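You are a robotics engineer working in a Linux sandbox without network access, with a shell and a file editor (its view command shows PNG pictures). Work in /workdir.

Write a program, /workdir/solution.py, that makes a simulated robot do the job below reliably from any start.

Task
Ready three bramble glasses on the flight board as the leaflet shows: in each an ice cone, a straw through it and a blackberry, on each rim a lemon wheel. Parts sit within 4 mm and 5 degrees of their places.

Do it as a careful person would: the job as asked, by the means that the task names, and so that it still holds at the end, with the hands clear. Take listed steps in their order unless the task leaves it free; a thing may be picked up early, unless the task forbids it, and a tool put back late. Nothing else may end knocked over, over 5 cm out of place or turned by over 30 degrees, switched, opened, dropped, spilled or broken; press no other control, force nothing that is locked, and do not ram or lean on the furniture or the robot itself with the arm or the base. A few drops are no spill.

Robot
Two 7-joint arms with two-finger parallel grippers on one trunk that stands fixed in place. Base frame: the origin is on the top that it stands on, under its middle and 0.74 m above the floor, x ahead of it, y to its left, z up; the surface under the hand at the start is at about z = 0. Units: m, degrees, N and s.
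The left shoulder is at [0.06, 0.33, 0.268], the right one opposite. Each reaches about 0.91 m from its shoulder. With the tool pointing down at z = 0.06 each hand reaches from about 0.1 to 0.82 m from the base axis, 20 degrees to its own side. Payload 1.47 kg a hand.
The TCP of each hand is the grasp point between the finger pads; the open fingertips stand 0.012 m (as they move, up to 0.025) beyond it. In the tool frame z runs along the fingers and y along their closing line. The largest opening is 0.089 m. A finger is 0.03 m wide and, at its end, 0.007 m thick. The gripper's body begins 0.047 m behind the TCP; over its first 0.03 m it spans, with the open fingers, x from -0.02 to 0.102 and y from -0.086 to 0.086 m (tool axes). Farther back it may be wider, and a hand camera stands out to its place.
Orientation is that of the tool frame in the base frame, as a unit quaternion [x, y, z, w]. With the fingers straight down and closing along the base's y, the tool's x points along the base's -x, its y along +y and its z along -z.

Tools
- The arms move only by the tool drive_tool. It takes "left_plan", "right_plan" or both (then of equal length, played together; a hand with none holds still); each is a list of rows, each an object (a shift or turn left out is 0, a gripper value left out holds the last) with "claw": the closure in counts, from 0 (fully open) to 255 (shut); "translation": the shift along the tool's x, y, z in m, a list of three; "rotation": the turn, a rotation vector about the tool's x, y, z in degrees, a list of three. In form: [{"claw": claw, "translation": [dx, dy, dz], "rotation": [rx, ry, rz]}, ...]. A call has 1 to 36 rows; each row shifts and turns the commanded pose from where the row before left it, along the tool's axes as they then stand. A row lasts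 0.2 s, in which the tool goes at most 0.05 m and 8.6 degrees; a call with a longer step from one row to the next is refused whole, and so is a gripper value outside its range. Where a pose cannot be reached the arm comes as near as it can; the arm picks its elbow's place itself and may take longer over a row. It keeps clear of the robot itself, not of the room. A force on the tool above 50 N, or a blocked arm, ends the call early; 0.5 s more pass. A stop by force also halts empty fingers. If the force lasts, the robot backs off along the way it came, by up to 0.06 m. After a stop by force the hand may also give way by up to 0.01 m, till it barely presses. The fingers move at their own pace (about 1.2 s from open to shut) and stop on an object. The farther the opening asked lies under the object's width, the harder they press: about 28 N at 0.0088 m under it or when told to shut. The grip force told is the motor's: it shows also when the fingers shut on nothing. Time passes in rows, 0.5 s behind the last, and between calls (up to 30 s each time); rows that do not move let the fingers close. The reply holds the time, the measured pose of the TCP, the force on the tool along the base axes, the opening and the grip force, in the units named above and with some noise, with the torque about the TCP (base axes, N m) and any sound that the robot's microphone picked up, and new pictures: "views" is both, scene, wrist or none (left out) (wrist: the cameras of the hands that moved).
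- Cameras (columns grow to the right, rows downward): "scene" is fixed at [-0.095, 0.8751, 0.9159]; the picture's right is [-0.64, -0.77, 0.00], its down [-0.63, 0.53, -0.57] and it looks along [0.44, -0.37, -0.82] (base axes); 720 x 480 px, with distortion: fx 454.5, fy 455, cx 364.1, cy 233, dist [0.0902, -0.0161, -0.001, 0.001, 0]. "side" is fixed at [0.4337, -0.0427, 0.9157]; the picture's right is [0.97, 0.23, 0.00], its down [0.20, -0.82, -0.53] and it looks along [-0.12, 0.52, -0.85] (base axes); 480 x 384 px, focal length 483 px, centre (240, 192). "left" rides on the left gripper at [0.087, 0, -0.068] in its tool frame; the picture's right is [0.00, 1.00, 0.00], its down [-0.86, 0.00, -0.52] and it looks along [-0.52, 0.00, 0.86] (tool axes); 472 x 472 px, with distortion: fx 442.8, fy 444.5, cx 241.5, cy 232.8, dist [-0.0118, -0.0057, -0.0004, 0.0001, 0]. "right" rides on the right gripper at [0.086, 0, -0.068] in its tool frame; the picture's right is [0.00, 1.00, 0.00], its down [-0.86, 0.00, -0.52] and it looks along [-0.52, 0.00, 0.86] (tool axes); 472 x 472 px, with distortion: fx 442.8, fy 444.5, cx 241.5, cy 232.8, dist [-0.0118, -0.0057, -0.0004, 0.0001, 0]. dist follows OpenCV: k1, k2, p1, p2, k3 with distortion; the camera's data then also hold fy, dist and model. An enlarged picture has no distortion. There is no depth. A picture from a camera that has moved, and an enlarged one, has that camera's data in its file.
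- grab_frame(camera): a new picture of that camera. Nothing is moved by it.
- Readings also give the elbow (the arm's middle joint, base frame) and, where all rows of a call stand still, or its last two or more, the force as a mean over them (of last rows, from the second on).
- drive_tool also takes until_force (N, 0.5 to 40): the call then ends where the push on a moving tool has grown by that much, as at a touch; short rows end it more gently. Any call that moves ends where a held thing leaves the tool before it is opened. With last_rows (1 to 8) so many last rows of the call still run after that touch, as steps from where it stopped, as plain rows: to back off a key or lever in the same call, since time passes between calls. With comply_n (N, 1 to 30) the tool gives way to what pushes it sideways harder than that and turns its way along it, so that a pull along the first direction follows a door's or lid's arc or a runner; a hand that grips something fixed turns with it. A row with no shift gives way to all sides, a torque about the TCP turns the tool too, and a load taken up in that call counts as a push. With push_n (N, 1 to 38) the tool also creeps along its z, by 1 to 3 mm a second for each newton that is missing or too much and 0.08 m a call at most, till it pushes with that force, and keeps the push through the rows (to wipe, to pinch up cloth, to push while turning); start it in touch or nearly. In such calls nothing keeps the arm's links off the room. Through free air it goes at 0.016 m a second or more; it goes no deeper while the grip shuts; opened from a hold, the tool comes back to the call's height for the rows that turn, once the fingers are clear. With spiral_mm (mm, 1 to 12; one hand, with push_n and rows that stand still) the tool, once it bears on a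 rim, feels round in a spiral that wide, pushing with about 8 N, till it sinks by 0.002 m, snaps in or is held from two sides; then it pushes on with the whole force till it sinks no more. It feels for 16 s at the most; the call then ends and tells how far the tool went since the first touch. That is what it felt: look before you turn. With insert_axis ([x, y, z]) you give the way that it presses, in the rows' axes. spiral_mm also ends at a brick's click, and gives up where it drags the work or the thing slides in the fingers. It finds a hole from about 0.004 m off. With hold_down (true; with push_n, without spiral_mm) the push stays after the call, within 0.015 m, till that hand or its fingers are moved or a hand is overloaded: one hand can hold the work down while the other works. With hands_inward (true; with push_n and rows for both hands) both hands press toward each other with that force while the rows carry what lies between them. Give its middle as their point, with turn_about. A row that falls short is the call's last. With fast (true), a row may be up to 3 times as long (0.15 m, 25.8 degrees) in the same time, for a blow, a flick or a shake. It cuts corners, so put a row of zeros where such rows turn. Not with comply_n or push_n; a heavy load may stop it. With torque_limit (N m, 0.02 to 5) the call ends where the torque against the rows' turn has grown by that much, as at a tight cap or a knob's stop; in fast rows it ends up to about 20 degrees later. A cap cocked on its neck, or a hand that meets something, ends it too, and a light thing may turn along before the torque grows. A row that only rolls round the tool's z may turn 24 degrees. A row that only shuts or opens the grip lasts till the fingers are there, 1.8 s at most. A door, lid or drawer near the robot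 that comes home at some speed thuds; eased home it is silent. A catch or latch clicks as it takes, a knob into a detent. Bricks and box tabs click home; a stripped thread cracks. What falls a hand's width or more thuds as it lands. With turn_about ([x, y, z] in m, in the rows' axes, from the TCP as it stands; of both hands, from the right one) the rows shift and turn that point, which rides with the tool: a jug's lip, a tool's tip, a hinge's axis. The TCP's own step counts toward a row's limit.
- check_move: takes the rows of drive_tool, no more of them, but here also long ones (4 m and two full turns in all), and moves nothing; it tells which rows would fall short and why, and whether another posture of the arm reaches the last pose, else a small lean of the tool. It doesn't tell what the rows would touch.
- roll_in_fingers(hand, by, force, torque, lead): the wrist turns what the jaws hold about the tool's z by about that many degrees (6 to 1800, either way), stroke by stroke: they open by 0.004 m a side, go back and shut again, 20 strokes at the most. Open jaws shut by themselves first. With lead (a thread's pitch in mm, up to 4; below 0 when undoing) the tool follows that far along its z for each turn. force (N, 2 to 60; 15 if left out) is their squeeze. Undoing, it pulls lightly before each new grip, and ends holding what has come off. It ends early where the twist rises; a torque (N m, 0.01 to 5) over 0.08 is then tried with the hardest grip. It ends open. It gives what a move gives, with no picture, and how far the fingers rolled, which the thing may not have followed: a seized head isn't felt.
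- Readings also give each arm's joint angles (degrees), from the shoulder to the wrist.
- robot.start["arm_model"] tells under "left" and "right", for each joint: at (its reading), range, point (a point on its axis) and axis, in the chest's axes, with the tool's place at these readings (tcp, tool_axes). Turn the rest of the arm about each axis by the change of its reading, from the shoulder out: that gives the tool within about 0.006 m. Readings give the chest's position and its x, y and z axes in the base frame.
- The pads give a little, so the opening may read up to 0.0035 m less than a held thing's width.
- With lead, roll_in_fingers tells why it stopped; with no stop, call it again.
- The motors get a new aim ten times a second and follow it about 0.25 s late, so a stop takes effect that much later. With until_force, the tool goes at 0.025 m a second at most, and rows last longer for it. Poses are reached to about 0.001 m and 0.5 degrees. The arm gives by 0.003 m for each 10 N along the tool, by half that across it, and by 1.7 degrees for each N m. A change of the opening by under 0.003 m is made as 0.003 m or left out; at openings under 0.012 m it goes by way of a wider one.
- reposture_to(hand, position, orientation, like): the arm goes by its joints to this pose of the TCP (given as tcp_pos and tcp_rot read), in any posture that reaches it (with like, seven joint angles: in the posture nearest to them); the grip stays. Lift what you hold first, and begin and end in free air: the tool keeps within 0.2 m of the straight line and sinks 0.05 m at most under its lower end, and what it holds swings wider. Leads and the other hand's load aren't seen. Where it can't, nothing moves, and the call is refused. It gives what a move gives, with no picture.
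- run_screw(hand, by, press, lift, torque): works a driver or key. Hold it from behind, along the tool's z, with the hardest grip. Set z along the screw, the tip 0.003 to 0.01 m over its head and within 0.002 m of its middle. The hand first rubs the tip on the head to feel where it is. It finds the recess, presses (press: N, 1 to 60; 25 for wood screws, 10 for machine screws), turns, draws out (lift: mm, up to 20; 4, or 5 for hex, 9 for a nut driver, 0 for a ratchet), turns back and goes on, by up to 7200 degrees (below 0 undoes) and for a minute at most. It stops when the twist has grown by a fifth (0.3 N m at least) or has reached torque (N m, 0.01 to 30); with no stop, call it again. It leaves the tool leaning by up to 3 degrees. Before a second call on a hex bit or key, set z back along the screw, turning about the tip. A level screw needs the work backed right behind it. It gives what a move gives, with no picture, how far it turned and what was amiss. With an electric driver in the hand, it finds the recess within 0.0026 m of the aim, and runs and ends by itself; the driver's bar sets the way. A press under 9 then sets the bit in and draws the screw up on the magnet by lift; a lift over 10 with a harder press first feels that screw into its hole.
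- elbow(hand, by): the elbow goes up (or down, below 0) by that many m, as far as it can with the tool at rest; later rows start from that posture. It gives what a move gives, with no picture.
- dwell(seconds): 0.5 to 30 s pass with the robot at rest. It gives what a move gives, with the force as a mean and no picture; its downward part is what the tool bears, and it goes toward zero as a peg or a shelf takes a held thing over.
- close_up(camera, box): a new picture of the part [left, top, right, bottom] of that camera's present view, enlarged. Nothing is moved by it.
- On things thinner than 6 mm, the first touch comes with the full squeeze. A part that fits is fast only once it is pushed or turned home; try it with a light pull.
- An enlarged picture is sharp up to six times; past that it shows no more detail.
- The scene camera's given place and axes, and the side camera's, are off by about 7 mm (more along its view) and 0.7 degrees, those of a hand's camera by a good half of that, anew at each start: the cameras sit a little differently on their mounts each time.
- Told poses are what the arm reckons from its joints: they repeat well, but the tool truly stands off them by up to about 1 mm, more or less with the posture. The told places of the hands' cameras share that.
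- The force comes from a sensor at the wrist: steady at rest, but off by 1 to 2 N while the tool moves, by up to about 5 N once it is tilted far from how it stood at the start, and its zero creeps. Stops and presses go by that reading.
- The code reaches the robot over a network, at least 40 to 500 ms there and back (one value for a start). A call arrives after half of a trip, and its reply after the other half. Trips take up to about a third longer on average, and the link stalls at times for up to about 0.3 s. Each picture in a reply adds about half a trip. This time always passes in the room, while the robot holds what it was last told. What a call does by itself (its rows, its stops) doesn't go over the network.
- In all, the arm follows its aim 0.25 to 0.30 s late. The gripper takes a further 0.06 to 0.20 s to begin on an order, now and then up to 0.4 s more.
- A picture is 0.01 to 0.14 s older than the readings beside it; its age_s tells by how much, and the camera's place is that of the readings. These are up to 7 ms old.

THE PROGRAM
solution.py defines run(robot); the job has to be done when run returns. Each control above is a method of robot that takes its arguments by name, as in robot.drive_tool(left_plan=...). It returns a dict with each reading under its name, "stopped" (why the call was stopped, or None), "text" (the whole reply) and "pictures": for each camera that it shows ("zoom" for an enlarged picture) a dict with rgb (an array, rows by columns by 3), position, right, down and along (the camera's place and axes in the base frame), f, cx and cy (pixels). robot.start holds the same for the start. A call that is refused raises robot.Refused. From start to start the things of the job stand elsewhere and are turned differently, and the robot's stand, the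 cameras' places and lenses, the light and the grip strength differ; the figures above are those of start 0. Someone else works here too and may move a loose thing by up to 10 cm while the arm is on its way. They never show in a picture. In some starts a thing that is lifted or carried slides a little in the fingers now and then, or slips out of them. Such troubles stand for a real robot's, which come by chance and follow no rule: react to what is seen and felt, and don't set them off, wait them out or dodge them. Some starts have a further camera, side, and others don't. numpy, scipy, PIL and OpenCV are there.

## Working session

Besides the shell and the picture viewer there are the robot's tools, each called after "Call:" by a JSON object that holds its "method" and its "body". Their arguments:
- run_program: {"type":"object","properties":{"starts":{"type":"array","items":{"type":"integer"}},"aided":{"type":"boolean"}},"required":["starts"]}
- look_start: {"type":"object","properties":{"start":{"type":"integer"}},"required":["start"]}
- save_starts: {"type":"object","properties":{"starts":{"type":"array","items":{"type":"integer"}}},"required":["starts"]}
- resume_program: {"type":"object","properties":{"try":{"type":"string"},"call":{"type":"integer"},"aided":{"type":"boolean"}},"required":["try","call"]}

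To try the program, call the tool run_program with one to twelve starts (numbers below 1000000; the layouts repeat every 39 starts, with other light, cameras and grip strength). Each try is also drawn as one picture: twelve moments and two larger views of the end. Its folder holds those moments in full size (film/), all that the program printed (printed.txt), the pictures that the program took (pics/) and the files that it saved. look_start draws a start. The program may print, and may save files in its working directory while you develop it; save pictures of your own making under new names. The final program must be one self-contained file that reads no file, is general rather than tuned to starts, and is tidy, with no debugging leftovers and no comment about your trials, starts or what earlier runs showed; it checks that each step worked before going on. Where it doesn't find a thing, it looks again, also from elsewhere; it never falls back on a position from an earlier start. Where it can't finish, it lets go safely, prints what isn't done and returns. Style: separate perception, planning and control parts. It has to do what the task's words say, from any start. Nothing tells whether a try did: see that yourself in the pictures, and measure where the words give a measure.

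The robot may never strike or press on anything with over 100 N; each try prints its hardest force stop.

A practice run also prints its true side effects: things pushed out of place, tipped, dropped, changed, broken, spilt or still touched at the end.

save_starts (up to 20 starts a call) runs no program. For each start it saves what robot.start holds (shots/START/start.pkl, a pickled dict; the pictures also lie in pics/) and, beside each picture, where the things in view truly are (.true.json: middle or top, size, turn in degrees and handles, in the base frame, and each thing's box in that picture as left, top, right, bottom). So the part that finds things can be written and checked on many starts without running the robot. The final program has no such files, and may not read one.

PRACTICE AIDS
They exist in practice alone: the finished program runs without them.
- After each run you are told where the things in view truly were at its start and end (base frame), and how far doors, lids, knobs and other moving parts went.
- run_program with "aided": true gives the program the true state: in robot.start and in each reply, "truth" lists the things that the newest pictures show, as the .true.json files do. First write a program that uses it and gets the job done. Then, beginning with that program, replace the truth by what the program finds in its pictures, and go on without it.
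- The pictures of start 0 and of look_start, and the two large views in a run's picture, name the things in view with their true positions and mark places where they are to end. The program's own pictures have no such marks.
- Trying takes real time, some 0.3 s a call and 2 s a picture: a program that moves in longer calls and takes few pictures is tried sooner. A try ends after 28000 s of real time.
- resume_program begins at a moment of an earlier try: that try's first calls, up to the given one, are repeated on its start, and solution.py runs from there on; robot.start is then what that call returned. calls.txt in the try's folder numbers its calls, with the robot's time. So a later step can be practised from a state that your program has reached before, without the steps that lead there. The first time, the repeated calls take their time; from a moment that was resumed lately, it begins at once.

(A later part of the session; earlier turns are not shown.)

```bash
cd /workdir && cat parts/40_control.py dev/build.py dev/job_aided.py
```

```text
# ======================================================================================
# Control: one arm with its gripper and camera
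# ======================================================================================

class Setback(Exception):
    """A step did not go as planned."""


class Rig:
    """The robot and its newest readings."""

    def __init__(self, robot):
        self.robot, self.reply = robot, robot.start

    def call(self, control, **arguments):
        try:
            reply = getattr(self.robot, control)(**arguments)
        except self.robot.Refused as refusal:
            raise Setback(f"{control} was refused: {refusal}") from None
        self.reply = {**self.reply, **reply}
        return reply


class Hand:
    MAX_ROWS, ROW_TIME = 36, 0.2

    def __init__(self, rig, side):
        self.rig, self.side = rig, side
        self.mount = np.zeros(6)    # the correction of its camera's place

    def reading(self, name):
        return np.array(self.rig.reply[f"{self.side}_{name}"], float)

    @property
    def pos(self):
        return self.reading("tcp_pos")

    @property
    def rot(self):
        return Rotation.from_quat(self.reading("tcp_rot")).as_matrix()

    @property
    def pose(self):
        return Pose(self.pos, self.rot)

    @property
    def posture(self):
        return np.radians(self.reading("joint angles"))

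    @property
    def opening(self):
        return float(self.reading("opening"))

    @property
    def force(self):
        return self.reading("wrist_force")

    def drive(self, rows, **options):
        """Plays the rows; returns why they were stopped, or None."""
        for first in range(0, len(rows), self.MAX_ROWS):
            plan = {f"{self.side}_plan": rows[first:first + self.MAX_ROWS]}
            stopped = self.rig.call("drive_tool", **plan, **options)["stopped"]
            if stopped:
                return stopped
        return None

    def rows_through(self, poses, speed):
        """Rows along straight lines through the poses, easing in and out of each."""
        rows, pos, rot = [], self.pos, self.rot
        for goal, goal_rot in poses:
            shift, turn = goal - pos, rotvec_of(rot.T @ goal_rot)
            count = int(np.ceil(max(np.linalg.norm(shift) / (speed * self.ROW_TIME), np.linalg.norm(turn) / 0.13, 1)))
            shares = np.r_[0.5, np.ones(count - 1), 0.5] if count > 1 else np.ones(1)
            for share in shares / shares.sum():
                rows.append({"translation": (share * shift @ rot).tolist(),
                             "rotation": np.degrees(share * turn).tolist()})
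                rot = rot @ matrix_of(share * turn)
            pos = goal
        return rows

    def move_through(self, poses, speed=0.15):
        stopped = self.drive(self.rows_through(poses, speed))
        if stopped:
            raise Setback(f"the {self.side} hand was stopped: {stopped}")

    def move(self, pos, rot=None, speed=0.15):
        self.move_through([(pos, self.rot if rot is None else rot)], speed)

    def settle_at(self, pos, rot, speed=0.1):
        """Moves, and trims what is left of the error."""
        for _ in range(3):
            self.move(pos, rot, speed)
            if np.linalg.norm(self.pos - pos) < 0.0003 and np.linalg.norm(rotvec_of(self.rot.T @ rot)) < 0.002:
                return
        if np.linalg.norm(self.pos - pos) > 0.002:
            raise Setback(f"the {self.side} hand does not reach its aim")

    def feel_toward(self, pos, force, speed=0.02):
        """Moves till the push on the tool has grown by `force`; tells whether it has."""
        return bool(self.drive(self.rows_through([(pos, self.rot)], speed), until_force=force))

    def set_opening(self, opening):
        claw = int(round(255 * (1 - np.clip(opening / FULL_OPENING, 0, 1))))
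        self.drive([{"claw": claw}])

    def reposture(self, posture):
        origins, axes = link_frames(self.side, posture)
        reply = self.rig.call("reposture_to", hand=self.side, position=origins[6].tolist(),
                              orientation=Rotation.from_matrix(axes[6]).as_quat().tolist(),
                              like=np.degrees(posture).tolist())
        if reply["stopped"]:
            raise Setback(f"the {self.side} arm was stopped: {reply['stopped']}")

    def can_reach(self, poses):
        rows = self.rows_through(poses, 0.2)[:self.MAX_ROWS]
        return "fall short" not in self.rig.call("check_move", **{f"{self.side}_plan": rows})["text"]

    def view(self):
        picture = self.rig.call("grab_frame", camera=self.side)["pictures"][self.side]
        return View(picture, self.pose, self.opening, self.mount)


import glob,sys
src=''.join(open(f).read() for f in sorted(glob.glob('/workdir/parts/*.py')))
open('/workdir/dev/sol.py','w').write(src)
extra=''.join('\n'+open(f).read() for f in sys.argv[1:])
open('/workdir/solution.py','w').write(src.rstrip('\n')+'\n'+extra)
import pickle
np.set_printoptions(precision=4,suppress=True,linewidth=170)
LOG=open('log.txt','w'); REC=[]
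NAMES={'serving glass':GLASS,'ice cone':CONE,'purple straw':STRAW,'lemon wheel':WHEEL,'garnish blackberry':BERRY}
PARKED = {"right": np.radians([-75, -20, 0, 110, 0, 90, 0.0]), "left": np.radians([0, -45, 0, 120, 0, 110, 0.0])}
def say(*a): print(*a,file=LOG,flush=True)
class Job:
    def __init__(self, robot):
        self.rig=Rig(robot); self.hands={s:Hand(self.rig,s) for s in SHOULDER}
        self.room=Room(); self.loose=[]; self.placed=[]; self.board=None
        self.n=0; call=self.rig.call
        def counted(control,**a):
            r=call(control,**a); self.n+=1
            if 'heard' in r['text'] or (r['stopped'] and 'asked' not in r['stopped']): say('   !!',self.n,r.get('clock'),control,r['stopped'],[l for l in r['text'].split('\n') if 'heard' in l],self.hands['left'].pos)
            return r
        self.rig.call=counted
    def see(self,hand,tag):
        v=hand.view(); v.truth=self.rig.reply.get('truth',[])
        REC.append(dict(n=self.n,tag=tag,truth=v.truth,tool=(v.tool.pos,v.tool.rot),opening=v.opening,cam={k:x for k,x in v.picture.items() if k!='rgb'},q=hand.posture))
        pickle.dump(REC,open('rec.pkl','wb')); return v
    def true_part(self,v,kind,near,reach=0.13):
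        c=[t for t in v.truth if NAMES.get(t['name']) is kind and np.linalg.norm(np.array(t['centre'])-near)<reach]
        return min(c,key=lambda t:np.linalg.norm(np.array(t['centre'])-near)) if c else None
    def space(self,hand,skip=()):
        other=self.hands['right' if hand.side=='left' else 'left']
        c,r=arm_balls(other.side,other.posture[None],hand_balls(other.opening))
        posts=[p.posts() for p in self.loose+self.placed if p not in skip]
        return Space(hand.side,self.room,np.vstack(posts) if posts else np.zeros((0,4)),np.c_[c[0],r])
    def travel(self,hand,stands,balls,skip=()):
        for stand in stands:
            route=plan_route(self.space(hand,skip),hand.posture,stand.posture,balls)
            if route is None: say('   no route'); continue
            for goal in route:
                for q in hops(hand.side,hand.posture,goal): self.hop(hand,q)
            d=np.degrees(np.abs(hand.posture-stand.posture).max())
            if d>6: say('   posture off',d.round(1),np.degrees(stand.posture).round(),np.degrees(hand.posture).round())
            if len(stand.path)>1 and not hand.can_reach([(p,stand.rot) for p in stand.path]): say('   cannot reach',self.rig.reply['text'][:300]); continue
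            return stand
        raise Setback('no way there')
    def hop(self,hand,q,depth=0):
        q0=hand.posture
        try: hand.reposture(q)
        except Setback as e:
            if 'refused' not in str(e) or depth>2: raise
            o,a=link_frames(hand.side,np.linspace(q0,q,21)); tilt=np.degrees(np.arccos(-a[:,6,2,2]))
            say('   REFUSED',depth,'call',self.n,np.degrees(q0).round(),np.degrees(q).round(),o[0,6],o[-1,6],'tilt',tilt[[0,10,20]].round(),'minz %.3f'%o[:,6,2].min(),'dev %.3f'%np.linalg.norm(o[:,6]-np.linspace(o[0,6],o[-1,6],21),axis=1).max(),'open',hand.opening)
            self.hop(hand,(q0+q)/2,depth+1); self.hop(hand,q,depth+1)
    def look(self,hand,point,distances,slants=(0,.25,.5),tag='look'):
        balls=hand_balls(hand.opening)
        self.travel(hand,best_stands(self.space(hand),look_stands(np.array(point,float),distances,slants),balls,hand.posture),balls)
        return self.see(hand,tag)
    def absorb(self,v):
        for t in v.truth:
            if t['name']=='flight board': self.board=standing(at_height(t['centre'],0),np.radians(t['yaw']))
            k=NAMES.get(t['name'])
            if k and not any(p.kind is k and level_distance(p.pos,t['centre'])<.01 for p in self.loose+self.placed): self.loose.append(Part(k,standing(t['centre'],np.radians(t['yaw']))))
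    def survey(self):
        L,R=self.hands['left'],self.hands['right']
        c,r=arm_balls('left',L.posture[None],hand_balls(.0888)); self.room.wall_y=max(.48,(c[0][:,1]+r).max()+.015)
        self.travel(R,[Stand(None,[None],posture=PARKED['right'])],hand_balls(.0888))
        self.absorb(self.look(L,(.3,.6,0),(.55,.6),(.55,.7),'wall'))
        v=self.rig.call('grab_frame',camera='scene'); cy=[t['centre'][1] for t in v['truth']+self.rig.robot.start['truth'] if t['name']=='ice cone']
        wall=np.mean(cy)+.715; self.room.wall_y=wall
        for i in range(4):
            for x in ((.18,.42),(.42,.18))[i%2]:
                try: self.absorb(self.look(L,(x,wall-.16-.24*i,0),(.48,.54),tag='survey'))
                except Setback as e: say('survey',x,i,e)
        r=self.room; cy=wall-.715; fx=max(p.pos[0] for p in self.loose if p.kind in (WHEEL,BERRY))+.05
        r.back_x=fx+.19; r.free_x[:]=r.back_x; r.free_x[(r.YS>cy+.04)&(r.YS<cy+.48)]=fx; r.free_x[r.YS<cy-.2]=fx
        r.clutter_y=min(p.pos[1] for p in self.loose)-.06
        say('found',[sum(p.kind is k for p in self.loose) for k in KINDS])
        self.look(L,((fx+.08),cy+.36,.1),(.33,),(.6,.8),'leaflet')
    def seats(self): return sorted([self.board.apply([i*SEAT_PITCH,0,0]) for i in (-1,0,1)],key=lambda p:level_distance(p,SHOULDER['left']))
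    def calibrate(self):
        L=self.hands['left']; balls=hand_balls(.0888); p=self.board.pos*.5+self.seats()[2]*.5; out=bearing(p-SHOULDER['left'])
        for a,z,lean in ((-110,.22,0),(0,.22,0),(110,.22,0),(45,.14,-20),(-45,.3,-20)):
            R=tool_axes(out+np.radians(a),np.radians(lean))
            st=[Stand(tool_axes(out+np.radians(a+d),np.radians(lean)),[p+UP*(z+dz)],cost=abs(d)/30+dz*10) for d in (0,-20,20,-40,40) for dz in (0,.05)]
            try: self.travel(L,best_stands(self.space(L),st,balls,L.posture),balls); self.see(L,'calib')
            except Setback as e: say('calib',a,e)
    def rel(self,hand,tag,kind,held):
        v=self.see(hand,tag); exp=hand.pose@held; t=self.true_part(v,kind,exp.pos,.04)
        if t is None: say('  ',tag,'not seen'); return held
        d=(np.array(t['centre'])-exp.pos)@hand.rot
        dy=np.degrees(wrap(np.radians(t['yaw'])-exp.yaw,np.pi)) if kind in (WHEEL,BERRY) else 0
        if np.linalg.norm(d)>.0017 or t['tilt']>1 or abs(dy)>2: say('  ',tag,'SHIFT',(d*1000).round(1),'tilt',t['tilt'],'dyaw',round(dy,1),'open',hand.opening,hand.reading('finger_force'),'call',self.n)
        return Pose(held.pos+d,held.rot) if np.linalg.norm(d)>.001 else held
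    def install(self,kind,seat,yaw):
        h=self.hands['left']; g=GRIPS[kind]
        part=min((p for p in self.loose if p.kind is kind),key=lambda p:level_distance(p.pos,seat))
        gl=[p for p in self.placed if p.kind is GLASS and level_distance(p.pos,seat)<.01]
        cn=[p for p in self.placed if p.kind is CONE and level_distance(p.pos,seat)<.01]
        centre=cn[0].pos if kind is STRAW and cn else gl[0].pos if gl else seat
        finals=final_poses(kind,centre,yaw); own=gl+(cn if kind is STRAW else [])
        for attempt in range(5):
            h.set_opening(g.wide)
            stand=self.travel(h,plan_pick(part,finals,self.space(h,[part]),self.space(h,[part]+own),h.posture),hand_balls(g.wide))
            grasp=stand.note; moved=False
            for stage,rise in (('hover',g.rise),('near',{GLASS:.04,CONE:.035,STRAW:.04,WHEEL:.028,BERRY:.028}[kind])):
                tool=part.pose@grasp; h.settle_at(tool.pos+rise*UP,tool.rot)
                t=self.true_part(self.see(h,kind.name+' '+stage),kind,part.pos)
                others=[p for p in self.loose if p is not part and p.kind is kind]
                if t is None or any(level_distance(p.pos,t['centre'])<.005 for p in others):
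                    v=self.look(h,part.pos,(.4,),tag='refind'); c=[t for t in v.truth if NAMES.get(t['name']) is kind and not any(level_distance(p.pos,t['centre'])<.005 for p in others+self.placed if p.kind is kind)]
                    t=min(c,key=lambda t:level_distance(t['centre'],part.pos))
                d=level_distance(part.pos,t['centre']); old=part.pos
                part.pose=standing(t['centre'],np.radians(t['yaw']) if kind in (WHEEL,BERRY) else part.pose.yaw)
                if t['tilt']>8: say('  FALLEN',kind.name,t,'call',self.n); self.look(h,part.pos,(.25,),tag='fallen'); self.loose.remove(part); return
                if d>.003: say('  MOVED',kind.name,stage,old,'->',part.pos,'tilt',t['tilt'],'call',self.n)
                if d>.01: moved=True; h.move(h.pos+UP*.04); break
            if moved: continue
            tool=part.pose@grasp; h.settle_at(tool.pos+rise*UP,tool.rot)
            if h.feel_toward(tool.pos,3): say('  touched on the way down',h.pos-tool.pos,h.force)
            h.set_opening(g.shut); self.see(h,kind.name+' gripped'); o,f=h.opening,h.reading('finger_force')
            held=h.pose.inverse()@part.pose; z0=h.pos[2]
            try:
                h.move(h.pos+g.rise*UP,speed=.1); held=self.rel(h,kind.name+' lifted',kind,held)
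                load=np.vstack([hand_balls(h.opening),Part(kind,held).balls()])
                st=self.travel(h,best_stands(self.space(h,[part]+own),place_stands(kind,finals,grasp),hand_balls(g.loose),h.posture),load,[part])
                final=release_pose(kind,st.note)
                held=self.rel(h,kind.name+' arrived',kind,held)
                tool=final@held.inverse(); h.settle_at(tool.pos+UP*{GLASS:.015,CONE:.012,STRAW:.108,WHEEL:.028,BERRY:.012}[kind],tool.rot)
                held=self.rel(h,kind.name+' poised',kind,held)
                tool=final@held.inverse(); h.settle_at(at_height(tool.pos,h.pos[2]),tool.rot)
                touched=h.feel_toward(tool.pos-UP*(0 if kind is BERRY else .004),3,.015)
            except Setback as e:
                say('  LOST',kind.name,e,'rise',round(h.pos[2]-z0,3),'call',self.n); self.rig.call('dwell',seconds=1); h.set_opening(g.wide); h.move(h.pos+UP*.03)
                v=self.look(h,part.pos,(.35,),tag='after drop'); say('   ',[(t['centre'],t['yaw'],t['tilt']) for t in v.truth if NAMES.get(t['name']) is kind],'was',part.pos); continue
            dz=(h.pos-tool.pos)[2]; F=h.force
            h.set_opening(g.loose); self.see(h,kind.name+' released'); h.move(h.pos+UP*(.06 if kind is STRAW else g.descent),speed=.1)
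            t=self.true_part(self.see(h,kind.name+' placed'),kind,st.note.pos)
            say(kind.name,'lean',round(np.degrees(np.arcsin(-grasp.rot[2,0]))),'grip',o,f,'touch',touched,round(dz*1000,1),F,'err',t and ((np.array(t['centre'])-st.note.pos)*1000).round(1),t and t['tilt'],t and kind in(WHEEL,BERRY) and round(np.degrees(wrap(np.radians(t['yaw'])-st.note.yaw,np.pi))),'call',self.n)
            self.loose.remove(part); self.placed.append(Part(kind,standing(t['centre'],st.note.yaw) if t else st.note)); return
def run(robot):
    j=Job(robot); j.survey(); j.calibrate(); h=j.hands['left']
    yaw=j.board.yaw
    if np.cos(yaw+WHEEL.bearing-bearing(j.board.pos-SHOULDER['left']))<0: yaw+=np.pi
    for kind in KINDS:
        for seat in j.seats():
            try: j.install(kind,seat,yaw)
            except (Setback,ValueError) as e: say('FAILED',kind.name,repr(e),'call',j.n); h.set_opening(GRIPS[kind].wide); h.move(h.pos+UP*.05)
    h.set_opening(.0888)
    for seat in j.seats(): j.look(h,seat+UP*.1,(.24,.3),tag='final')
    j.look(h,j.board.pos+UP*.1,(.42,),tag='final all')
```

View /workdir/start0/pics/000_scene.png

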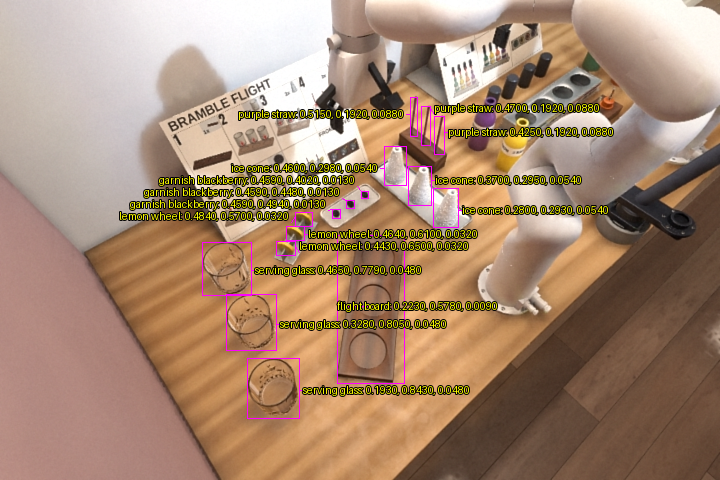

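```bash
cd /workdir && cat dev/exp4h.py dev/exp4.py && cat dev/exp2.py && ls runs && cat runs/016_start2/log.txt && cat dev/plantest.py
```

```text
def run(robot):
    rig=Rig(robot); h=Hand(rig,'left'); f=open('log.txt','w')
    def say(*a): print(*a,file=f,flush=True)
    def seq(*ws):
        out=[]
        for w in ws:
            t=rig.reply['clock']
            if w=='d': rig.call('dwell',seconds=1)
            elif w=='m': h.move(h.pos+UP*0.0001)
            elif isinstance(w,tuple): h.drive([{'claw':int(round(255*(1-x/88.8)))} for x in w])
            else: h.set_opening(w/1000)
            out.append('%s>%.1f/%.0fN/%.1fs'%(w,h.opening*1000,h.reading('finger_force'),rig.reply['clock']-t))
        say(' '.join(out))
    def trial(tag,*ws):
        say(tag,end=' ') if False else f.write(tag+' '); seq(*ws); return h.reading('finger_force')>10
def run(robot):
    rig=Rig(robot); h=Hand(rig,'left'); f=open('log.txt','w')
    def say(*a): print(*a,file=f,flush=True)
    def seq(*ws):
        out=[]
        for w in ws:
            t=rig.reply['clock']
            if w=='d': rig.call('dwell',seconds=1)
            elif w=='m': h.move(h.pos+UP*0.0001)
            elif isinstance(w,tuple): h.drive([{'claw':int(round(255*(1-x/88.8)))} for x in w])
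            else: h.set_opening(w/1000)
            out.append('%s>%.1f/%.0fN/%.1fs'%(w,h.opening*1000,h.reading('finger_force'),rig.reply['clock']-t))
        say(' '.join(out))
    def trial(tag,*ws):
        say(tag,end=' ') if False else f.write(tag+' '); seq(*ws); return h.reading('finger_force')>10
    p0,R=h.pos,h.rot; row=np.array([.012,-.0435,0])
    for dz in (8,6,5,4,3,2,1,0):
        h.settle_at(p0+UP*dz/1000,R)
        if trial('dz%d'%dz,24,5.2): break
        h.set_opening(.024)
    h.set_opening(.024); h.move(p0+UP*.04); h.move(p0+row+UP*.04); h.settle_at(p0+row,R)
    for w in ((12,5.2),(12,5.2),(12,4.5),(14,5.2),(16,5.2),(18,5.2),(20,5.2),(22,5.2),(24,5.2)):
        if trial('deep',*w): break
    h.set_opening(.024); h.move(h.pos+UP*.04); h.move(p0+2*row+UP*.04); h.settle_at(p0+2*row+UP*.006,R)
    for w in ((24,5.2),(12,5.2),(12,4.5),(14,5.2),(16,5.2),(18,5.2),(20,5.2),(22,5.2),(26,5.2),(28,5.2),(24,5.6),(24,4.9),(24,4.5),(24,4.2),(24,3.8),(24,3.5),(24,3),(24,2)):
        if trial('shallow',*w): break
np.set_printoptions(precision=4,suppress=True,linewidth=170)
LOG=open('log.txt','w')
def say(*a):
    print(*a,file=LOG,flush=True)
def st(h,tag=''):
    r=h.rig.reply
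    say(tag,'t',r['clock'],'pos',h.pos,'F',h.force,'open',h.opening,h.reading('finger_force'),(r.get('stopped') or '')[:70])
def truth(rig,cams=('scene','side','left')):
    out={}
    for c in cams:
        try: r=rig.call('grab_frame',camera=c)
        except Setback: continue
        for t in r.get('truth',[]): out[(t['name'],tuple(t['centre']))]=t
    T={}
    for (n,c),t in out.items(): T.setdefault(n,[]).append(t)
    return T
def near(T,name,p):
    t=min(T[name],key=lambda t:np.linalg.norm(np.array(t['centre'])-p)); return {k:t[k] for k in ('centre','yaw','tilt')}
def run(robot):
    rig=Rig(robot); h=Hand(rig,'left')
    T=truth(rig); say({k:len(v) for k,v in T.items()})
    b=T['flight board'][0]; yaw=np.radians(b['yaw'])
    seats=[at_height(np.array(b['centre'])+i*.11*heading(yaw),0) for i in (-1,0,1)]
    def out(p): return bearing(p-SHOULDER['left'])
    def above(p,rot,z):
        h.move_through([(at_height(h.pos,max(z,h.pos[2])),h.rot),(at_height(p,z),rot)],0.2)
    st(h,'now'); say(robot.start['text'][-300:]); h.move(at_height(h.pos,.25))
    for k in [2]:
        c=np.array(sorted(T['ice cone'],key=lambda t:t['centre'][0])[k]['centre'])
        R=tool_axes(out(c)); h.set_opening(.05); above(c,R,.25); h.settle_at(at_height(c,.15),R); st(h,'over cone')
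        t=near(truth(rig,('left',)),'ice cone',c); say(t); c=np.array(t['centre'])
        h.settle_at(at_height(c,.14),R); say(h.feel_toward(at_height(c,.104),4)); st(h,'down')
        h.set_opening(0); st(h,'closed')
        h.move(at_height(c,.26)); st(h,'lifted'); say(near(truth(rig,('left',)),'ice cone',h.pos))
        R=tool_axes(out(seats[k])); above(seats[k],R,.26); h.settle_at(at_height(seats[k],.24),R); say(near(truth(rig,('left',)),'ice cone',h.pos))
        h.settle_at(at_height(seats[k],.15),R); st(h,'in glass')
        say(h.feel_toward(at_height(seats[k],.115),2,0.01)); st(h,'seated')
        h.set_opening(.036); st(h,'opened')
        h.move(at_height(seats[k],.22)); say(near(truth(rig,('left',)),'ice cone',h.pos))
    for k in range(3):
        c=np.array(sorted(T['purple straw'],key=lambda t:t['centre'][0])[k]['centre'])
        R=tool_axes(0); h.set_opening(.03); above(c,R,.25); h.settle_at(at_height(c,.21),R); st(h,'over straw')
        t=near(truth(rig,('left',)),'purple straw',c); say(t); c=np.array(t['centre'])
        h.settle_at(at_height(c,.2),R); say(h.feel_toward(at_height(c,.163),4)); st(h,'down')
        h.set_opening([.0,.003,.0045][k]); st(h,'closed')
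        h.move(at_height(c,.37)); st(h,'lifted'); say(near(truth(rig,('left',)),'purple straw',h.pos))
        cc=np.array(near(truth(rig,('scene',)),'ice cone',seats[k]+UP*.08)['centre'])
        R=tool_axes(out(seats[k])); above(cc,R,.37); h.settle_at(at_height(cc,.295),R); say(near(truth(rig,('left',)),'purple straw',h.pos))
        say(h.feel_toward(at_height(cc,.17),2,0.02)); st(h,'seated')
        h.set_opening(.02); st(h,'opened')
        h.move(at_height(seats[k],.26)); say(near(truth(rig,('left',)),'purple straw',h.pos))
    for k in range(3):
        t=sorted(T['lemon wheel'],key=lambda t:t['centre'][0])[k]; c=np.array(t['centre'])
        R=tool_axes(np.radians(t['yaw']),np.radians(-15)); h.set_opening(.025)
        def tcp(tip): return tip-R[:,2]*.025
        above(tcp(c),R,.26); h.settle_at(tcp(at_height(c,.09)),R); st(h,'over wheel')
        t=near(truth(rig,('left',)),'lemon wheel',c); say(t); c=np.array(t['centre'])
        h.settle_at(tcp(at_height(c,.06)),R); say(h.feel_toward(tcp(at_height(c,.042)),4)); st(h,'down')
        h.set_opening([.0,.004,.0055][k]); st(h,'closed')
        h.move(at_height(h.pos,.27)); st(h,'lifted'); say(near(truth(rig,('left',)),'lemon wheel',h.pos))
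        a=yaw+np.pi+WHEEL_BEARING; w=seats[k]+RIM_RADIUS*heading(a)
        R=tool_axes(a+np.pi*np.round((out(w)-a)/np.pi),np.radians(-15))
        above(tcp(w),R,.27); h.settle_at(tcp(at_height(w,.145)),R); say(near(truth(rig,('left',)),'lemon wheel',h.pos),w,np.degrees(a))
        say(h.feel_toward(tcp(at_height(w,.111)),2,0.01)); st(h,'seated')
        h.set_opening(.02); st(h,'opened')
        h.move(at_height(h.pos,.26)); say(near(truth(rig,('left',)),'lemon wheel',h.pos))
    for k in range(3):
        t=sorted(T['garnish blackberry'],key=lambda t:t['centre'][1])[k]; c=np.array(t['centre'])
        R=tool_axes(np.radians(t['yaw'])+np.pi/2); h.set_opening(.032)
        def tcp(tip): return tip-R[:,2]*.025
        above(tcp(c),R,.26); h.settle_at(tcp(at_height(c,.06)),R); st(h,'over berry')
        t=near(truth(rig,('left',)),'garnish blackberry',c); say(t); c=np.array(t['centre'])
        h.settle_at(tcp(at_height(c,.03)),R); say(h.feel_toward(tcp(at_height(c,.009)),3,.01)); st(h,'down')
        h.set_opening([.0,.017,.020][k]); st(h,'closed')
        h.move(at_height(h.pos,.27)); st(h,'lifted'); say(near(truth(rig,('left',)),'garnish blackberry',h.pos))
        a=yaw+np.pi+BERRY_BEARING; w=seats[k]+BERRY_OFFSET*heading(a)
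        R=tool_axes(a+np.pi*np.round((out(w)-a)/np.pi))
        above(tcp(w),R,.27); h.settle_at(tcp(at_height(w,.145)),R); say(near(truth(rig,('left',)),'garnish blackberry',h.pos),w,np.degrees(a))
        say(h.feel_toward(tcp(at_height(w,.109)),2,0.01)); st(h,'seated')
        h.set_opening(.03); st(h,'opened')
        h.move(at_height(h.pos,.26)); say(near(truth(rig,('left',)),'garnish blackberry',h.pos))
003_start0
004_start0
005_start0
006_start35
007_start0
008_start0
009_start0
010_start0
011_start0
012_start0
013_start1
013_start35
014_start1
014_start35
015_start35
016_start2
016_start35
016_start4
016_start7
017_start2
018_start2
019_start2
020_start2
found [3, 3, 3, 3, 3]
   posture off 7.0 [   4.   -3.   48.  121.    3.   61. -112.] [  10.   -2.   41.  121.    2.   62. -111.]
   posture off 21.2 [ 52.  -2.   0. 121.  -0.  61.  -0.] [ 31.  -2.  21. 121.   1.  62.  -1.]
   posture off 7.2 [  4.  -3.  48. 121.   3.  61. 108.] [ 11.  -3.  41. 121.   2.  61. 108.]
glass lean 0 grip 0.0805 21.7 touch True 0.1 [ 0.  -0.1 -2.9] err [-0.2  1.1  0. ] 0 False call 70
glass lean 0 grip 0.0809 21.6 touch True 0.6 [ 0.1 -0.3 -3.9] err [1. 0. 0.] 0 False call 105
glass lean 0 grip 0.0809 22.2 touch True -0.4 [-0.3 -0.2 -2.6] err [ 1.2 -0.1  0. ] 0 False call 140
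ice cone lean 0 grip 0.0297 21.3 touch True 0.6 [-0.1 -0.3  0. ] err [1. 0. 0.] 0 False call 174
ice cone lean 0 grip 0.0297 22.1 touch True -0.5 [ 0.1 -0.4  0.1] err [1. 0. 0.] 0 False call 208
ice cone lean 0 grip 0.0297 21.8 touch True -0.5 [ 0.2 -0.5  0.3] err [1. 1. 0.] 0 False call 242
straw lean -15 grip 0.004 19.9 touch True -1.0 [-0.4  0.8 -0.1] err [-1.  0.  0.] 0 False call 277
straw lean -30 grip 0.0056 3.9 touch True -0.6 [-0.8  1.4 -0.9] err [0. 1. 0.] 0 False call 312
straw lean -30 grip 0.0056 3.5 touch True -1.1 [-0.8  0.2 -0.3] err [0. 1. 0.] 0 False call 347
lemon wheel lean 0 grip 0.0053 17.2 touch True 0.6 [-1.5  1.3  0.8] err [-0.5  0.9  0. ] 3 0 call 382
lemon wheel lean 0 grip 0.0053 16.4 touch True 0.4 [-1.   0.8  0.8] err [-0.5  0.9  0. ] 3 1 call 416
   posture off 13.6 [ 30.   3.  -1. 127.   0.  50.  44.] [ 16.   3.  13. 127.  -1.  50.  44.]
lemon wheel lean 0 grip 0.0053 17.4 touch True -0.1 [-1.6  0.8  1.1] err [0.5 0.9 0. ] 3 1 call 452
blackberry lean -15 grip 0.0195 4.4 touch True 3.2 [-1.3  0.4  0.9] err [  1.2   1.  -17. ] 32 5 call 486
   !! 505 552.1 drive_tool stopped in row 3 (left hand): the held thing left the tool; the commanded pose is now the measured one [] [ 0.462  -0.0617  0.0702]
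  LOST blackberry the left hand was stopped: stopped in row 3 (left hand): the held thing left the tool; the commanded pose is now the measured one rise 0.038 call 505
    [([0.311, 0.149, 0.068], 68.0, 32), ([0.462, -0.067, 0.013], -3.0, 0), ([0.46, -0.113, 0.013], 6.0, 0)] was [ 0.462 -0.067  0.013]
   blackberry lifted not seen
   blackberry arrived not seen
   blackberry poised not seen
blackberry lean -15 grip 0.0175 0.0 touch True 2.7 [-0.8  0.8  0.3] err [ -3.8 112.  -17. ] 32 5 call 542
blackberry lean 15 grip 0.0191 4.1 touch True 1.7 [-0.4  0.1 -0.2] err [ -0.8  -4.  -19. ] 22 4 call 578
   posture off 13.1 [   3.   -1.   36.  121.   37.   60. -100.] [  16.   -1.   23.  122.   36.   60. -100.]
import sys,time; sys.path.insert(0,'dev')
from sol import *; from lay import truth; import pickle
np.set_printoptions(precision=2,suppress=True,linewidth=170)
NAMES={'serving glass':GLASS,'ice cone':CONE,'purple straw':STRAW,'lemon wheel':WHEEL,'garnish blackberry':BERRY}
def room_of(T):
    r=Room(); cy=np.mean([t['centre'][1] for t in T['ice cone']]); r.wall_y=cy+.715
    fx=max(max(t['centre'][0] for t in T['lemon wheel']),max(t['centre'][0] for t in T['garnish blackberry']))+.05
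    r.back_x=fx+.19; r.free_x[:]=r.back_x; r.free_x[(r.YS>cy+.04)&(r.YS<cy+.48)]=fx; r.free_x[r.YS<cy-.2]=fx
    r.clutter_y=min(t['centre'][1] for t in T['purple straw'])-.06
    return r
PARK=np.radians([-75,-20,0,110,0,90,0.])
def test(s):
    T=truth(s); room=room_of(T); t0=time.time()
    if any(len(T.get(n,[]))!=3 for n in NAMES): print(s,'missing',{n:len(T.get(n,[])) for n in NAMES})
    b=T['flight board'][0]; yaw=np.radians(b['yaw']); seats=[np.array(b['centre'])+i*.11*heading(yaw) for i in (-1,0,1)]
    seats.sort(key=lambda p:level_distance(p,SHOULDER['left']))
    c,r=arm_balls('right',PARK[None],hand_balls(.0888)); other=np.c_[c[0],r]
    res=[]
    for flip in (0,np.pi):
        loose=[Part(k,standing(t['centre'],np.radians(t['yaw']))) for n,k in NAMES.items() for t in T[n]]
        placed=[]; now=np.radians([0,-23,0,128,0,75,0.]); line=''
        sp=lambda skip: Space('left',room,np.vstack([p.posts() for p in loose+placed if p not in skip]),other)
        for kind in KINDS:
            line+=' | '
            for i,seat in enumerate(seats):
                cand=[p for p in loose if p.kind is kind]
                if not cand: continue
                part=min(cand,key=lambda p:level_distance(p.pos,seat))
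                finals=final_poses(kind,seat,yaw+flip)
                own=[p for p in placed if level_distance(p.pos,seat)<.01 and (p.kind is GLASS or kind is STRAW)]
                if flip and kind in (GLASS,CONE,STRAW):
                    loose.remove(part); placed.append(Part(kind,finals[0])); continue
                o=plan_pick(part,finals,sp([part]),sp([part]+own),now)
                if not o: line+=' XXX'; 
                else:
                    r1=plan_route(sp([]),now,o[0].posture,hand_balls(GRIPS[kind].wide))
                    pl=best_stands(sp([part]+own),place_stands(kind,finals,o[0].note),hand_balls(GRIPS[kind].loose),o[0].posture)
                    load=np.vstack([hand_balls(GRIPS[kind].holds[1]),Part(kind,o[0].note.inverse()).balls()])
                    r2=plan_route(sp([part]),o[0].posture,pl[0].posture,load) if pl else None
                    lean=np.degrees(np.arcsin(-o[0].note.rot[2,0]))
                    line+=' %.1f/%d/%s%s'%(o[0].cost,round(lean),len(r1) if r1 else 'N',len(r2) if r2 else 'N')
                    if pl: now=pl[0].posture
                loose.remove(part); placed.append(Part(kind,finals[0]))
        res.append(line)
    print(s,res[0],'  FLIP',res[1][9:],round(time.time()-t0),flush=True)
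if __name__=='__main__':
    print(link_frames('right',PARK)[0][[3,6]])
    for s in map(int,sys.argv[1:]): test(s)
```

```bash
cd /workdir && for r in 015_start35 017_start2 018_start2 019_start2 020_start2; do echo == $r; cat runs/$r/log.txt; tail -n 6 runs/$r/printed.txt | cut -c1-400; done; for r in 014_start1 014_start35 016_start35 016_start4 016_start7; do echo == $r; grep -E '^(straw|lemon|black)' runs/$r/log.txt | cut -c1-60; done
```

```text
== 015_start35
up0.01 ok 0.9s off 0.1 dq [ 0. -1.  0. -1.  0.  2.  0.] tilt max 0 dev 0.000 to [0.362 0.294 0.162]
  back ok 0.9s off 0.1 dq [ 0.  1.  0.  1.  0. -2.  0.] tilt max 0 dev 0.000 to [0.362 0.294 0.152]
up0.03 ok 0.9s off 0.2 dq [ 0. -3.  0. -3.  0.  6.  0.] tilt max 0 dev 0.000 to [0.362 0.294 0.182]
  back ok 0.9s off 0.2 dq [ 0.  3. -0.  3. -0. -6.  0.] tilt max 0 dev 0.000 to [0.362 0.294 0.152]
up0.06 ok 1.1s off 0.4 dq [ 0. -5.  0. -7.  0. 12.  0.] tilt max 0 dev 0.002 to [0.362 0.294 0.212]
  back ok 1.0s off 0.6 dq [  0.   5.  -1.   7.  -0. -12.   0.] tilt max 0 dev 0.002 to [0.362 0.294 0.152]
up0.14 ok 1.3s off 1.0 dq [  1.  -8.  -0. -19.   0.  26.   0.] tilt max 0 dev 0.009 to [0.362 0.294 0.292]
  back ok 1.3s off 1.5 dq [  1.   7.  -1.  18.  -1. -26.   1.] tilt max 0 dev 0.009 to [0.362 0.294 0.152]
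j7 30 ok 1.4s off 0.1 dq [ 0.  0.  0.  0.  0.  0. 30.] tilt max 0 dev 0.000 to [0.362 0.294 0.28 ]
  back ok 1.4s off 0.6 dq [  0.  -0.  -0.   0.   0.  -0. -30.] tilt max 0 dev 0.000 to [0.362 0.294 0.28 ]
j7 90 ok 2.7s off 0.3 dq [ 1.  0. -0. -0. -0.  0. 90.] tilt max 0 dev 0.000 to [0.362 0.294 0.28 ]
  back ok 2.6s off 0.7 dq [ -0.  -0.   0.   0.   0.  -0. -90.] tilt max 0 dev 0.000 to [0.362 0.294 0.28 ]
j7 130 ok 3.3s off 3.0 dq [  1.   0.  -1.  -0.  -0.   0. 130.] tilt max 0 dev 0.000 to [0.362 0.294 0.28 ]
  back ok 3.3s off 0.5 dq [   3.    0.   -2.    0.   -2.    0. -128.] tilt max 0 dev 0.000 to [0.362 0.294 0.28 ]
j7 -180 ok 4.3s off 0.8 dq [   0.    0.   -0.   -0.   -0.    0. -180.] tilt max 0 dev 0.000 to [0.362 0.294 0.28 ]
  back ok 4.3s off 1.9 dq [ -1.   0.   1.  -0.   0.   0. 180.] tilt max 0 dev 0.000 to [0.362 0.294 0.28 ]
j1 20 ok 1.2s off 1.0 dq [22. -0. -2.  0. -1. -0.  1.] tilt max 0 dev 0.005 to [0.332 0.193 0.28 ]
  back ok 1.3s off 0.6 dq [-19.   0.  -1.  -0.  -0.   0.   1.] tilt max 0 dev 0.005 to [0.362 0.294 0.28 ]
j1 50 ok 2.0s off 1.9 dq [51. -0. -0.  0. -0.  0.  1.] tilt max 0 dev 0.029 to [0.227 0.076 0.28 ]
  back ok 1.9s off 0.6 dq [-48.   0.  -2.   0.  -1.   0.   1.] tilt max 0 dev 0.029 to [0.362 0.294 0.28 ]
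j1 -30 ok 1.3s off 0.4 dq [-29.  -0.  -0.   0.  -0.  -0.   0.] tilt max 0 dev 0.010 to [0.339 0.45  0.28 ]
  back ok 1.6s off 0.6 dq [30. -0.  0.  0.  0.  0.  0.] tilt max 0 dev 0.010 to [0.362 0.294 0.28 ]
j6 20 ok 1.2s off 0.8 dq [ 0.  0. -1.  0. -0. 20.  0.] tilt max 20 dev 0.004 to [0.274 0.306 0.268]
  back ok 1.2s off 1.0 dq [  1.   0.  -1.  -0.  -0. -20.   0.] tilt max 20 dev 0.004 to [0.362 0.294 0.28 ]
j6 40 ok 1.6s off 1.6 dq [ 1. -0. -1.  0. -0. 40.  1.] tilt max 40 dev 0.015 to [0.187 0.317 0.288]
  back ok 1.5s off 0.8 dq [  2.   0.  -1.  -0.  -0. -40.   1.] tilt max 40 dev 0.016 to [0.362 0.294 0.28 ]
j5 20 ok 1.2s off 0.2 dq [ 1.  0. -1.  0. 20.  0.  0.] tilt max 19 dev 0.003 to [0.356 0.22  0.293]
  back ok 1.3s off 1.0 dq [  0.   0.   0.   0. -20.   0.  -0.] tilt max 19 dev 0.003 to [0.362 0.294 0.28 ]
j5 45 ok 1.6s off 0.3 dq [ 1.  0. -1. -0. 44.  0.  1.] tilt max 43 dev 0.016 to [0.359 0.139 0.342]
  back ok 1.7s off 0.8 dq [ -0.  -0.   0.   0. -45.   0.  -0.] tilt max 43 dev 0.017 to [0.362 0.294 0.28 ]
null ok 2.0s off 3.8 dq [ 66. -21. -44.  -3. -35.  15.  37.] tilt max 4 dev 0.036 to [0.362 0.294 0.28 ]
  back ok 2.0s off 0.6 dq [-61.  18.  42.   3.  32. -12. -34.] tilt max 3 dev 0.030 to [0.362 0.294 0.28 ]
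null ok 1.6s off 3.4 dq [ 41.  -7. -31.  -1. -20.   4.  21.] tilt max 1 dev 0.011 to [0.362 0.294 0.28 ]
  back ok 1.5s off 0.6 dq [-37.   6.  28.   1.  18.  -4. -19.] tilt max 1 dev 0.009 to [0.362 0.294 0.28 ]
null ok 1.0s off 1.3 dq [10. -0. -8. -0. -5.  1.  5.] tilt max 0 dev 0.001 to [0.362 0.294 0.28 ]
  back ok 1.0s off 0.4 dq [-8.  0.  6.  0.  4. -0. -4.] tilt max 0 dev 0.000 to [0.362 0.294 0.28 ]
null ok 1.2s off 0.8 dq [-24.  -2.  19.  -0.  11.   1. -12.] tilt max 0 dev 0.003 to [0.362 0.294 0.28 ]
  back ok 1.2s off 0.5 dq [ 23.   2. -18.   0. -11.  -1.  11.] tilt max 0 dev 0.003 to [0.362 0.294 0.28 ]
null ok 1.9s off 1.8 dq [-52. -11.  38.  -2.  27.   8. -27.] tilt max 2 dev 0.019 to [0.362 0.294 0.28 ]
  back ok 1.8s off 0.6 dq [ 54.  12. -39.   2. -28.  -8.  28.] tilt max 2 dev 0.021 to [0.362 0.294 0.28 ]
== 017_start2
12>11.9/0N/1.0s 8.5>7.6/0N/1.5s 5.2>5.9/0N/1.4s d>5.9/1N/1.6s m>5.9/0N/0.9s
26>26.1/0N/1.3s 5.6>5.9/0N/1.3s d>5.9/0N/1.6s
26>26.1/0N/1.3s 5.2>5.9/0N/1.3s d>5.9/0N/1.6s
26>26.1/0N/1.3s 4.9>5.6/4N/1.3s d>5.6/4N/1.7s
26>26.1/0N/1.2s 4.9>5.6/4N/1.3s d>5.6/4N/1.7s
26>26.1/0N/1.3s 4.5>5.6/4N/1.3s d>5.6/4N/1.6s
26>26.1/0N/1.5s 4.2>5.6/4N/1.5s
26>26.1/0N/1.5s 3.8>4.3/20N/1.3s
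26>26.1/0N/1.4s 3.1>4.0/20N/1.7s
26>26.1/0N/1.3s 2>4.0/20N/2.1s
26>26.1/0N/1.2s 4.9>4.0/3N/1.3s
26>26.1/0N/1.3s 4.9>4.0/3N/1.3s 4.9>4.0/3N/0.9s 5.2>4.0/3N/0.9s 5.6>4.0/3N/0.8s
14>13.9/0N/1.1s 4.9>4.0/3N/1.3s
14>13.9/0N/1.3s 4.9>4.0/3N/1.0s
9>9.9/0N/1.5s 4.9>5.6/0N/1.4s
26>26.4/0N/1.3s 6.3>7.3/0N/1.3s
26>26.4/0N/1.2s 6.6>6.3/0N/1.3s
26>26.4/0N/1.7s 0>4.0/20N/1.5s 4.9>4.0/3N/1.4s
26>26.1/0N/1.3s (20, 15, 10, 7, 4.9)>4.0/3N/2.5s
== 018_start2
5.2>5.3/17N/1.4s d>5.0/17N/1.6s
24>24.1/0N/1.3s 5.2>5.9/0N/1.3s
24>24.1/0N/1.3s 4.5>5.0/4N/1.2s
24>24.1/0N/1.3s 12>11.9/0N/1.3s 4.5>5.0/4N/1.3s
24>24.1/0N/1.3s 9>9.9/0N/1.3s 5.2>5.6/0N/1.3s
24>24.4/0N/1.3s 9>8.9/0N/1.3s 4.5>4.0/21N/1.7s
24>24.1/0N/1.3s 14>13.9/0N/1.2s 5.2>5.9/0N/1.1s
24>24.1/0N/1.5s 5.9>5.9/0N/1.3s
24>24.1/0N/1.3s 6.3>5.9/0N/1.3s
24>24.1/0N/1.3s 12>11.9/0N/1.3s 5.2>5.9/0N/1.0s
30>30.0/0N/1.7s 5.2>5.6/0N/1.5s
18>18.2/0N/1.3s 5.2>5.6/0N/1.2s
24>23.8/0N/1.3s 5.2>5.6/0N/1.3s 5.2>5.6/0N/0.9s 5.6>5.6/0N/0.9s 4.5>5.6/0N/0.8s 6.3>5.6/0N/0.9s
== 019_start2
4.9>4.0/20N/1.6s d>4.0/20N/1.7s
26>26.1/0N/1.3s 4.9>4.0/3N/1.2s
== 020_start2
dz8 24>24.1/0N/0.9s 5.2>5.3/17N/1.3s
deep 12>11.9/0N/1.3s 5.2>5.6/17N/1.1s
shallow 24>24.1/0N/0.9s 5.2>5.3/17N/1.3s
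== 014_start1
straw lean 0 grip 0.0055 6.2 touch True -1.0 [0.5 0.1 0.7] e
straw lean 0 grip 0.0055 5.0 touch False -0.8 [ 0.4 -0.1  2.
straw lean 0 grip 0.0055 5.5 touch True -0.9 [0.2 0.1 0.2] e
lemon wheel lean 0 grip 0.0039 24.0 touch True 0.0 [-0.2  0.
lemon wheel lean 0 grip 0.0035 23.0 touch True -0.4 [-0.5 -0
lemon wheel lean -15 grip 0.0043 24.1 touch True 0.3 [-0.5  
blackberry lean 0 grip 0.0195 4.1 touch False 0.1 [0.2 0.2 0
== 014_start35
straw lean 0 grip 0.0054 5.7 touch False -2.1 [-0.5  0.   0.
straw lean 0 grip 0.0061 4.6 touch True -0.7 [-0.5  0.3 -0.3
straw lean 0 grip 0.0054 5.1 touch True 99.3 [-0.4  0.3  0.1
lemon wheel lean 15 grip 0.0048 23.9 touch True -0.2 [-1.1  
lemon wheel lean 0 grip 0.0044 23.7 touch True 0.2 [-0.5  0.
blackberry lean 15 grip 0.0197 3.9 touch False 0.7 [-0.3 -0.
blackberry lean 0 grip 0.0197 4.8 touch False 0.4 [-0.4  0.1
== 016_start35
straw lean 0 grip 0.0054 4.4 touch True -1.8 [-0.4  0.6  0.4
straw lean 0 grip 0.0061 5.0 touch True -1.0 [-0.2  0.3  0.7
straw lean 0 grip 0.0054 5.1 touch True -0.2 [0.  0.1 0.5] e
lemon wheel lean 0 grip 0.0048 22.1 touch True 1.7 [-1.2  0.
lemon wheel lean 0 grip 0.0048 22.4 touch True 0.4 [-1.5  2.
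blackberry lean 0 grip 0.0197 4.3 touch True 5.4 [-0.2  0.5 
blackberry lean 0 grip 0.0201 3.9 touch False -0.2 [-0.2  0.
== 016_start4
straw lean 0 grip 0.0036 26.1 touch True 105.2 [0.1 0.1 0. ]
straw lean 0 grip 0.0061 5.2 touch True -1.1 [-0.1  0.1 -0.2
straw lean 0 grip 0.0058 5.2 touch True -0.5 [ 0.2  0.3 -0.4
lemon wheel lean -15 grip 0.0043 21.4 touch True 12.5 [ 0.5 
lemon wheel lean -15 grip 0.0043 22.4 touch True 0.5 [-0.1  
lemon wheel lean 15 grip 0.005 22.6 touch True 0.8 [0.9 0.8 
blackberry lean 0 grip 0.0194 4.7 touch False 0.1 [ 0.1  0. 
== 016_start7
straw lean 0 grip 0.0043 26.0 touch True 3.5 [ 0.  -0.3  1.3
straw lean 0 grip 0.0057 5.0 touch True -1.0 [-0.6 -0.3  0.4
straw lean 0 grip 0.0057 5.2 touch True -0.9 [-0.3  0.1  0.6
lemon wheel lean -30 grip 0.0051 22.8 touch True 8.5 [-0.3 -
lemon wheel lean -15 grip 0.0043 22.0 touch True 0.6 [-0.5 -
lemon wheel lean -30 grip 0.0043 21.6 touch True 1.1 [-0.5 -
blackberry lean 0 grip 0.02 5.5 touch False -0.2 [0.  0.1 0.
blackberry lean 0 grip 0.02 4.4 touch False 0.4 [-0.5  0.2  
```

```bash
cd /workdir && for r in 00[3-9]* 01[0-2]*; do :; done; for r in runs/00[3-9]* runs/01[0-2]*; do echo == $r; [ -f $r/log.txt ] && grep -E 'closed' $r/log.txt | cut -c1-140; done; ls runs/016_start2; head -c 1500 runs/016_start2/printed.txt; sed -n 355,368p runs/016_start2/calls.txt | cut -c1-250
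```

```text
== runs/003_start0
== runs/004_start0
== runs/005_start0
== runs/006_start35
== runs/007_start0
== runs/008_start0
== runs/009_start0
== runs/010_start0
closed t 16.8 pos [0.1931 0.8431 0.0808] F [-1.7  0.   1.5] open 0.0808 27.6 stopped None q [-61.  23. -15. 114.   8.  44.  -5.]
closed t 46.7 pos [0.3272 0.8048 0.0806] F [-1.5  0.6  1.6] open 0.0803 27.7 stopped None q [-51.  25. -11. 110.   6.  46.  -4.]
closed t 74.8 pos [0.4641 0.7789 0.0805] F [0.7 0.  0.8] open 0.0803 27.4 stopped None q [-45.  35.  -4.  93.   3.  52.  -2.]
closed t 106.2 pos [0.2797 0.293  0.1037] F [-0.1  0.3  0.2] open 0.0301 27.4 stopped None q [  3. -43.   8. 174.   7.  49.  -5.]
closed t 136.7 pos [0.3694 0.2948 0.1089] F [ 0.   0.  -0.1] open 0.028 25.3 stopped None q [  0. -20.   7. 158.   4.  42.  -2.]
closed t 168.5 pos [0.4603 0.2985 0.1135] F [-0.2 -0.1  0.4] open 0.0269 16.6 stopped None q [ -1.  -3.   5. 141.   0.  42.  -0.]
== runs/011_start0
closed t 168.6 pos [0.4599 0.2982 0.1042] F [0.  0.3 0.4] open 0.0304 28.1 
== runs/012_start0
closed t 184.3 pos [0.4444 0.2964 0.1045] F [0.5 0.2 0.6] open 0.0301 27.6 
closed t 217.0 pos [0.4248 0.1925 0.1622] F [-0.3  0.1  0.4] open 0.0029 24.4 
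closed t 250.8 pos [0.4695 0.1917 0.1635] F [0.  0.  0.2] open 0.0035 25.3 
closed t 285.3 pos [0.5148 0.1925 0.1628] F [-0.2  0.   0. ] open 0.0056 5.0 
closed t 319.9 pos [0.4373 0.6469 0.0657] F [-0.2  0.2  0.2] open 0.0048 26.6 
closed t 346.8 pos [0.4588 0.6073 0.0654] F [-0.5  0.7  0.2] open 0.0067 6.6 
closed t 377.4 pos [0.4779 0.5674 0.0667] F [-0.3  0.3  0.1] open 0.0067 4.7 
closed t 409.3 pos [0.4591 0.4018 0.0343] F [0.  0.6 0.9] open 0.0099 27.4 
closed t 443.5 pos [0.458  0.4481 0.034 ] F [-0.3  0.4  0.7] open 0.0189 4.2 
closed t 476.9 pos [0.4645 0.4644 0.034 ] F [0.  0.3 1. ] open 0.0208 2.9 
calls.txt
film
film.png
log.txt
pics
printed.txt
rec.pkl
solution.py
355 399.4 s grab_frame
356 401.1 s drive_tool
357 402.0 s drive_tool
358 402.9 s drive_tool
359 403.1 s grab_frame
360 404.1 s drive_tool
361 404.9 s drive_tool
362 405.8 s drive_tool
363 408.3 s drive_tool
364 409.7 s drive_tool
365 409.8 s grab_frame
366 411.8 s drive_tool
367 411.9 s grab_frame
368 414.1 s reposture_to
```

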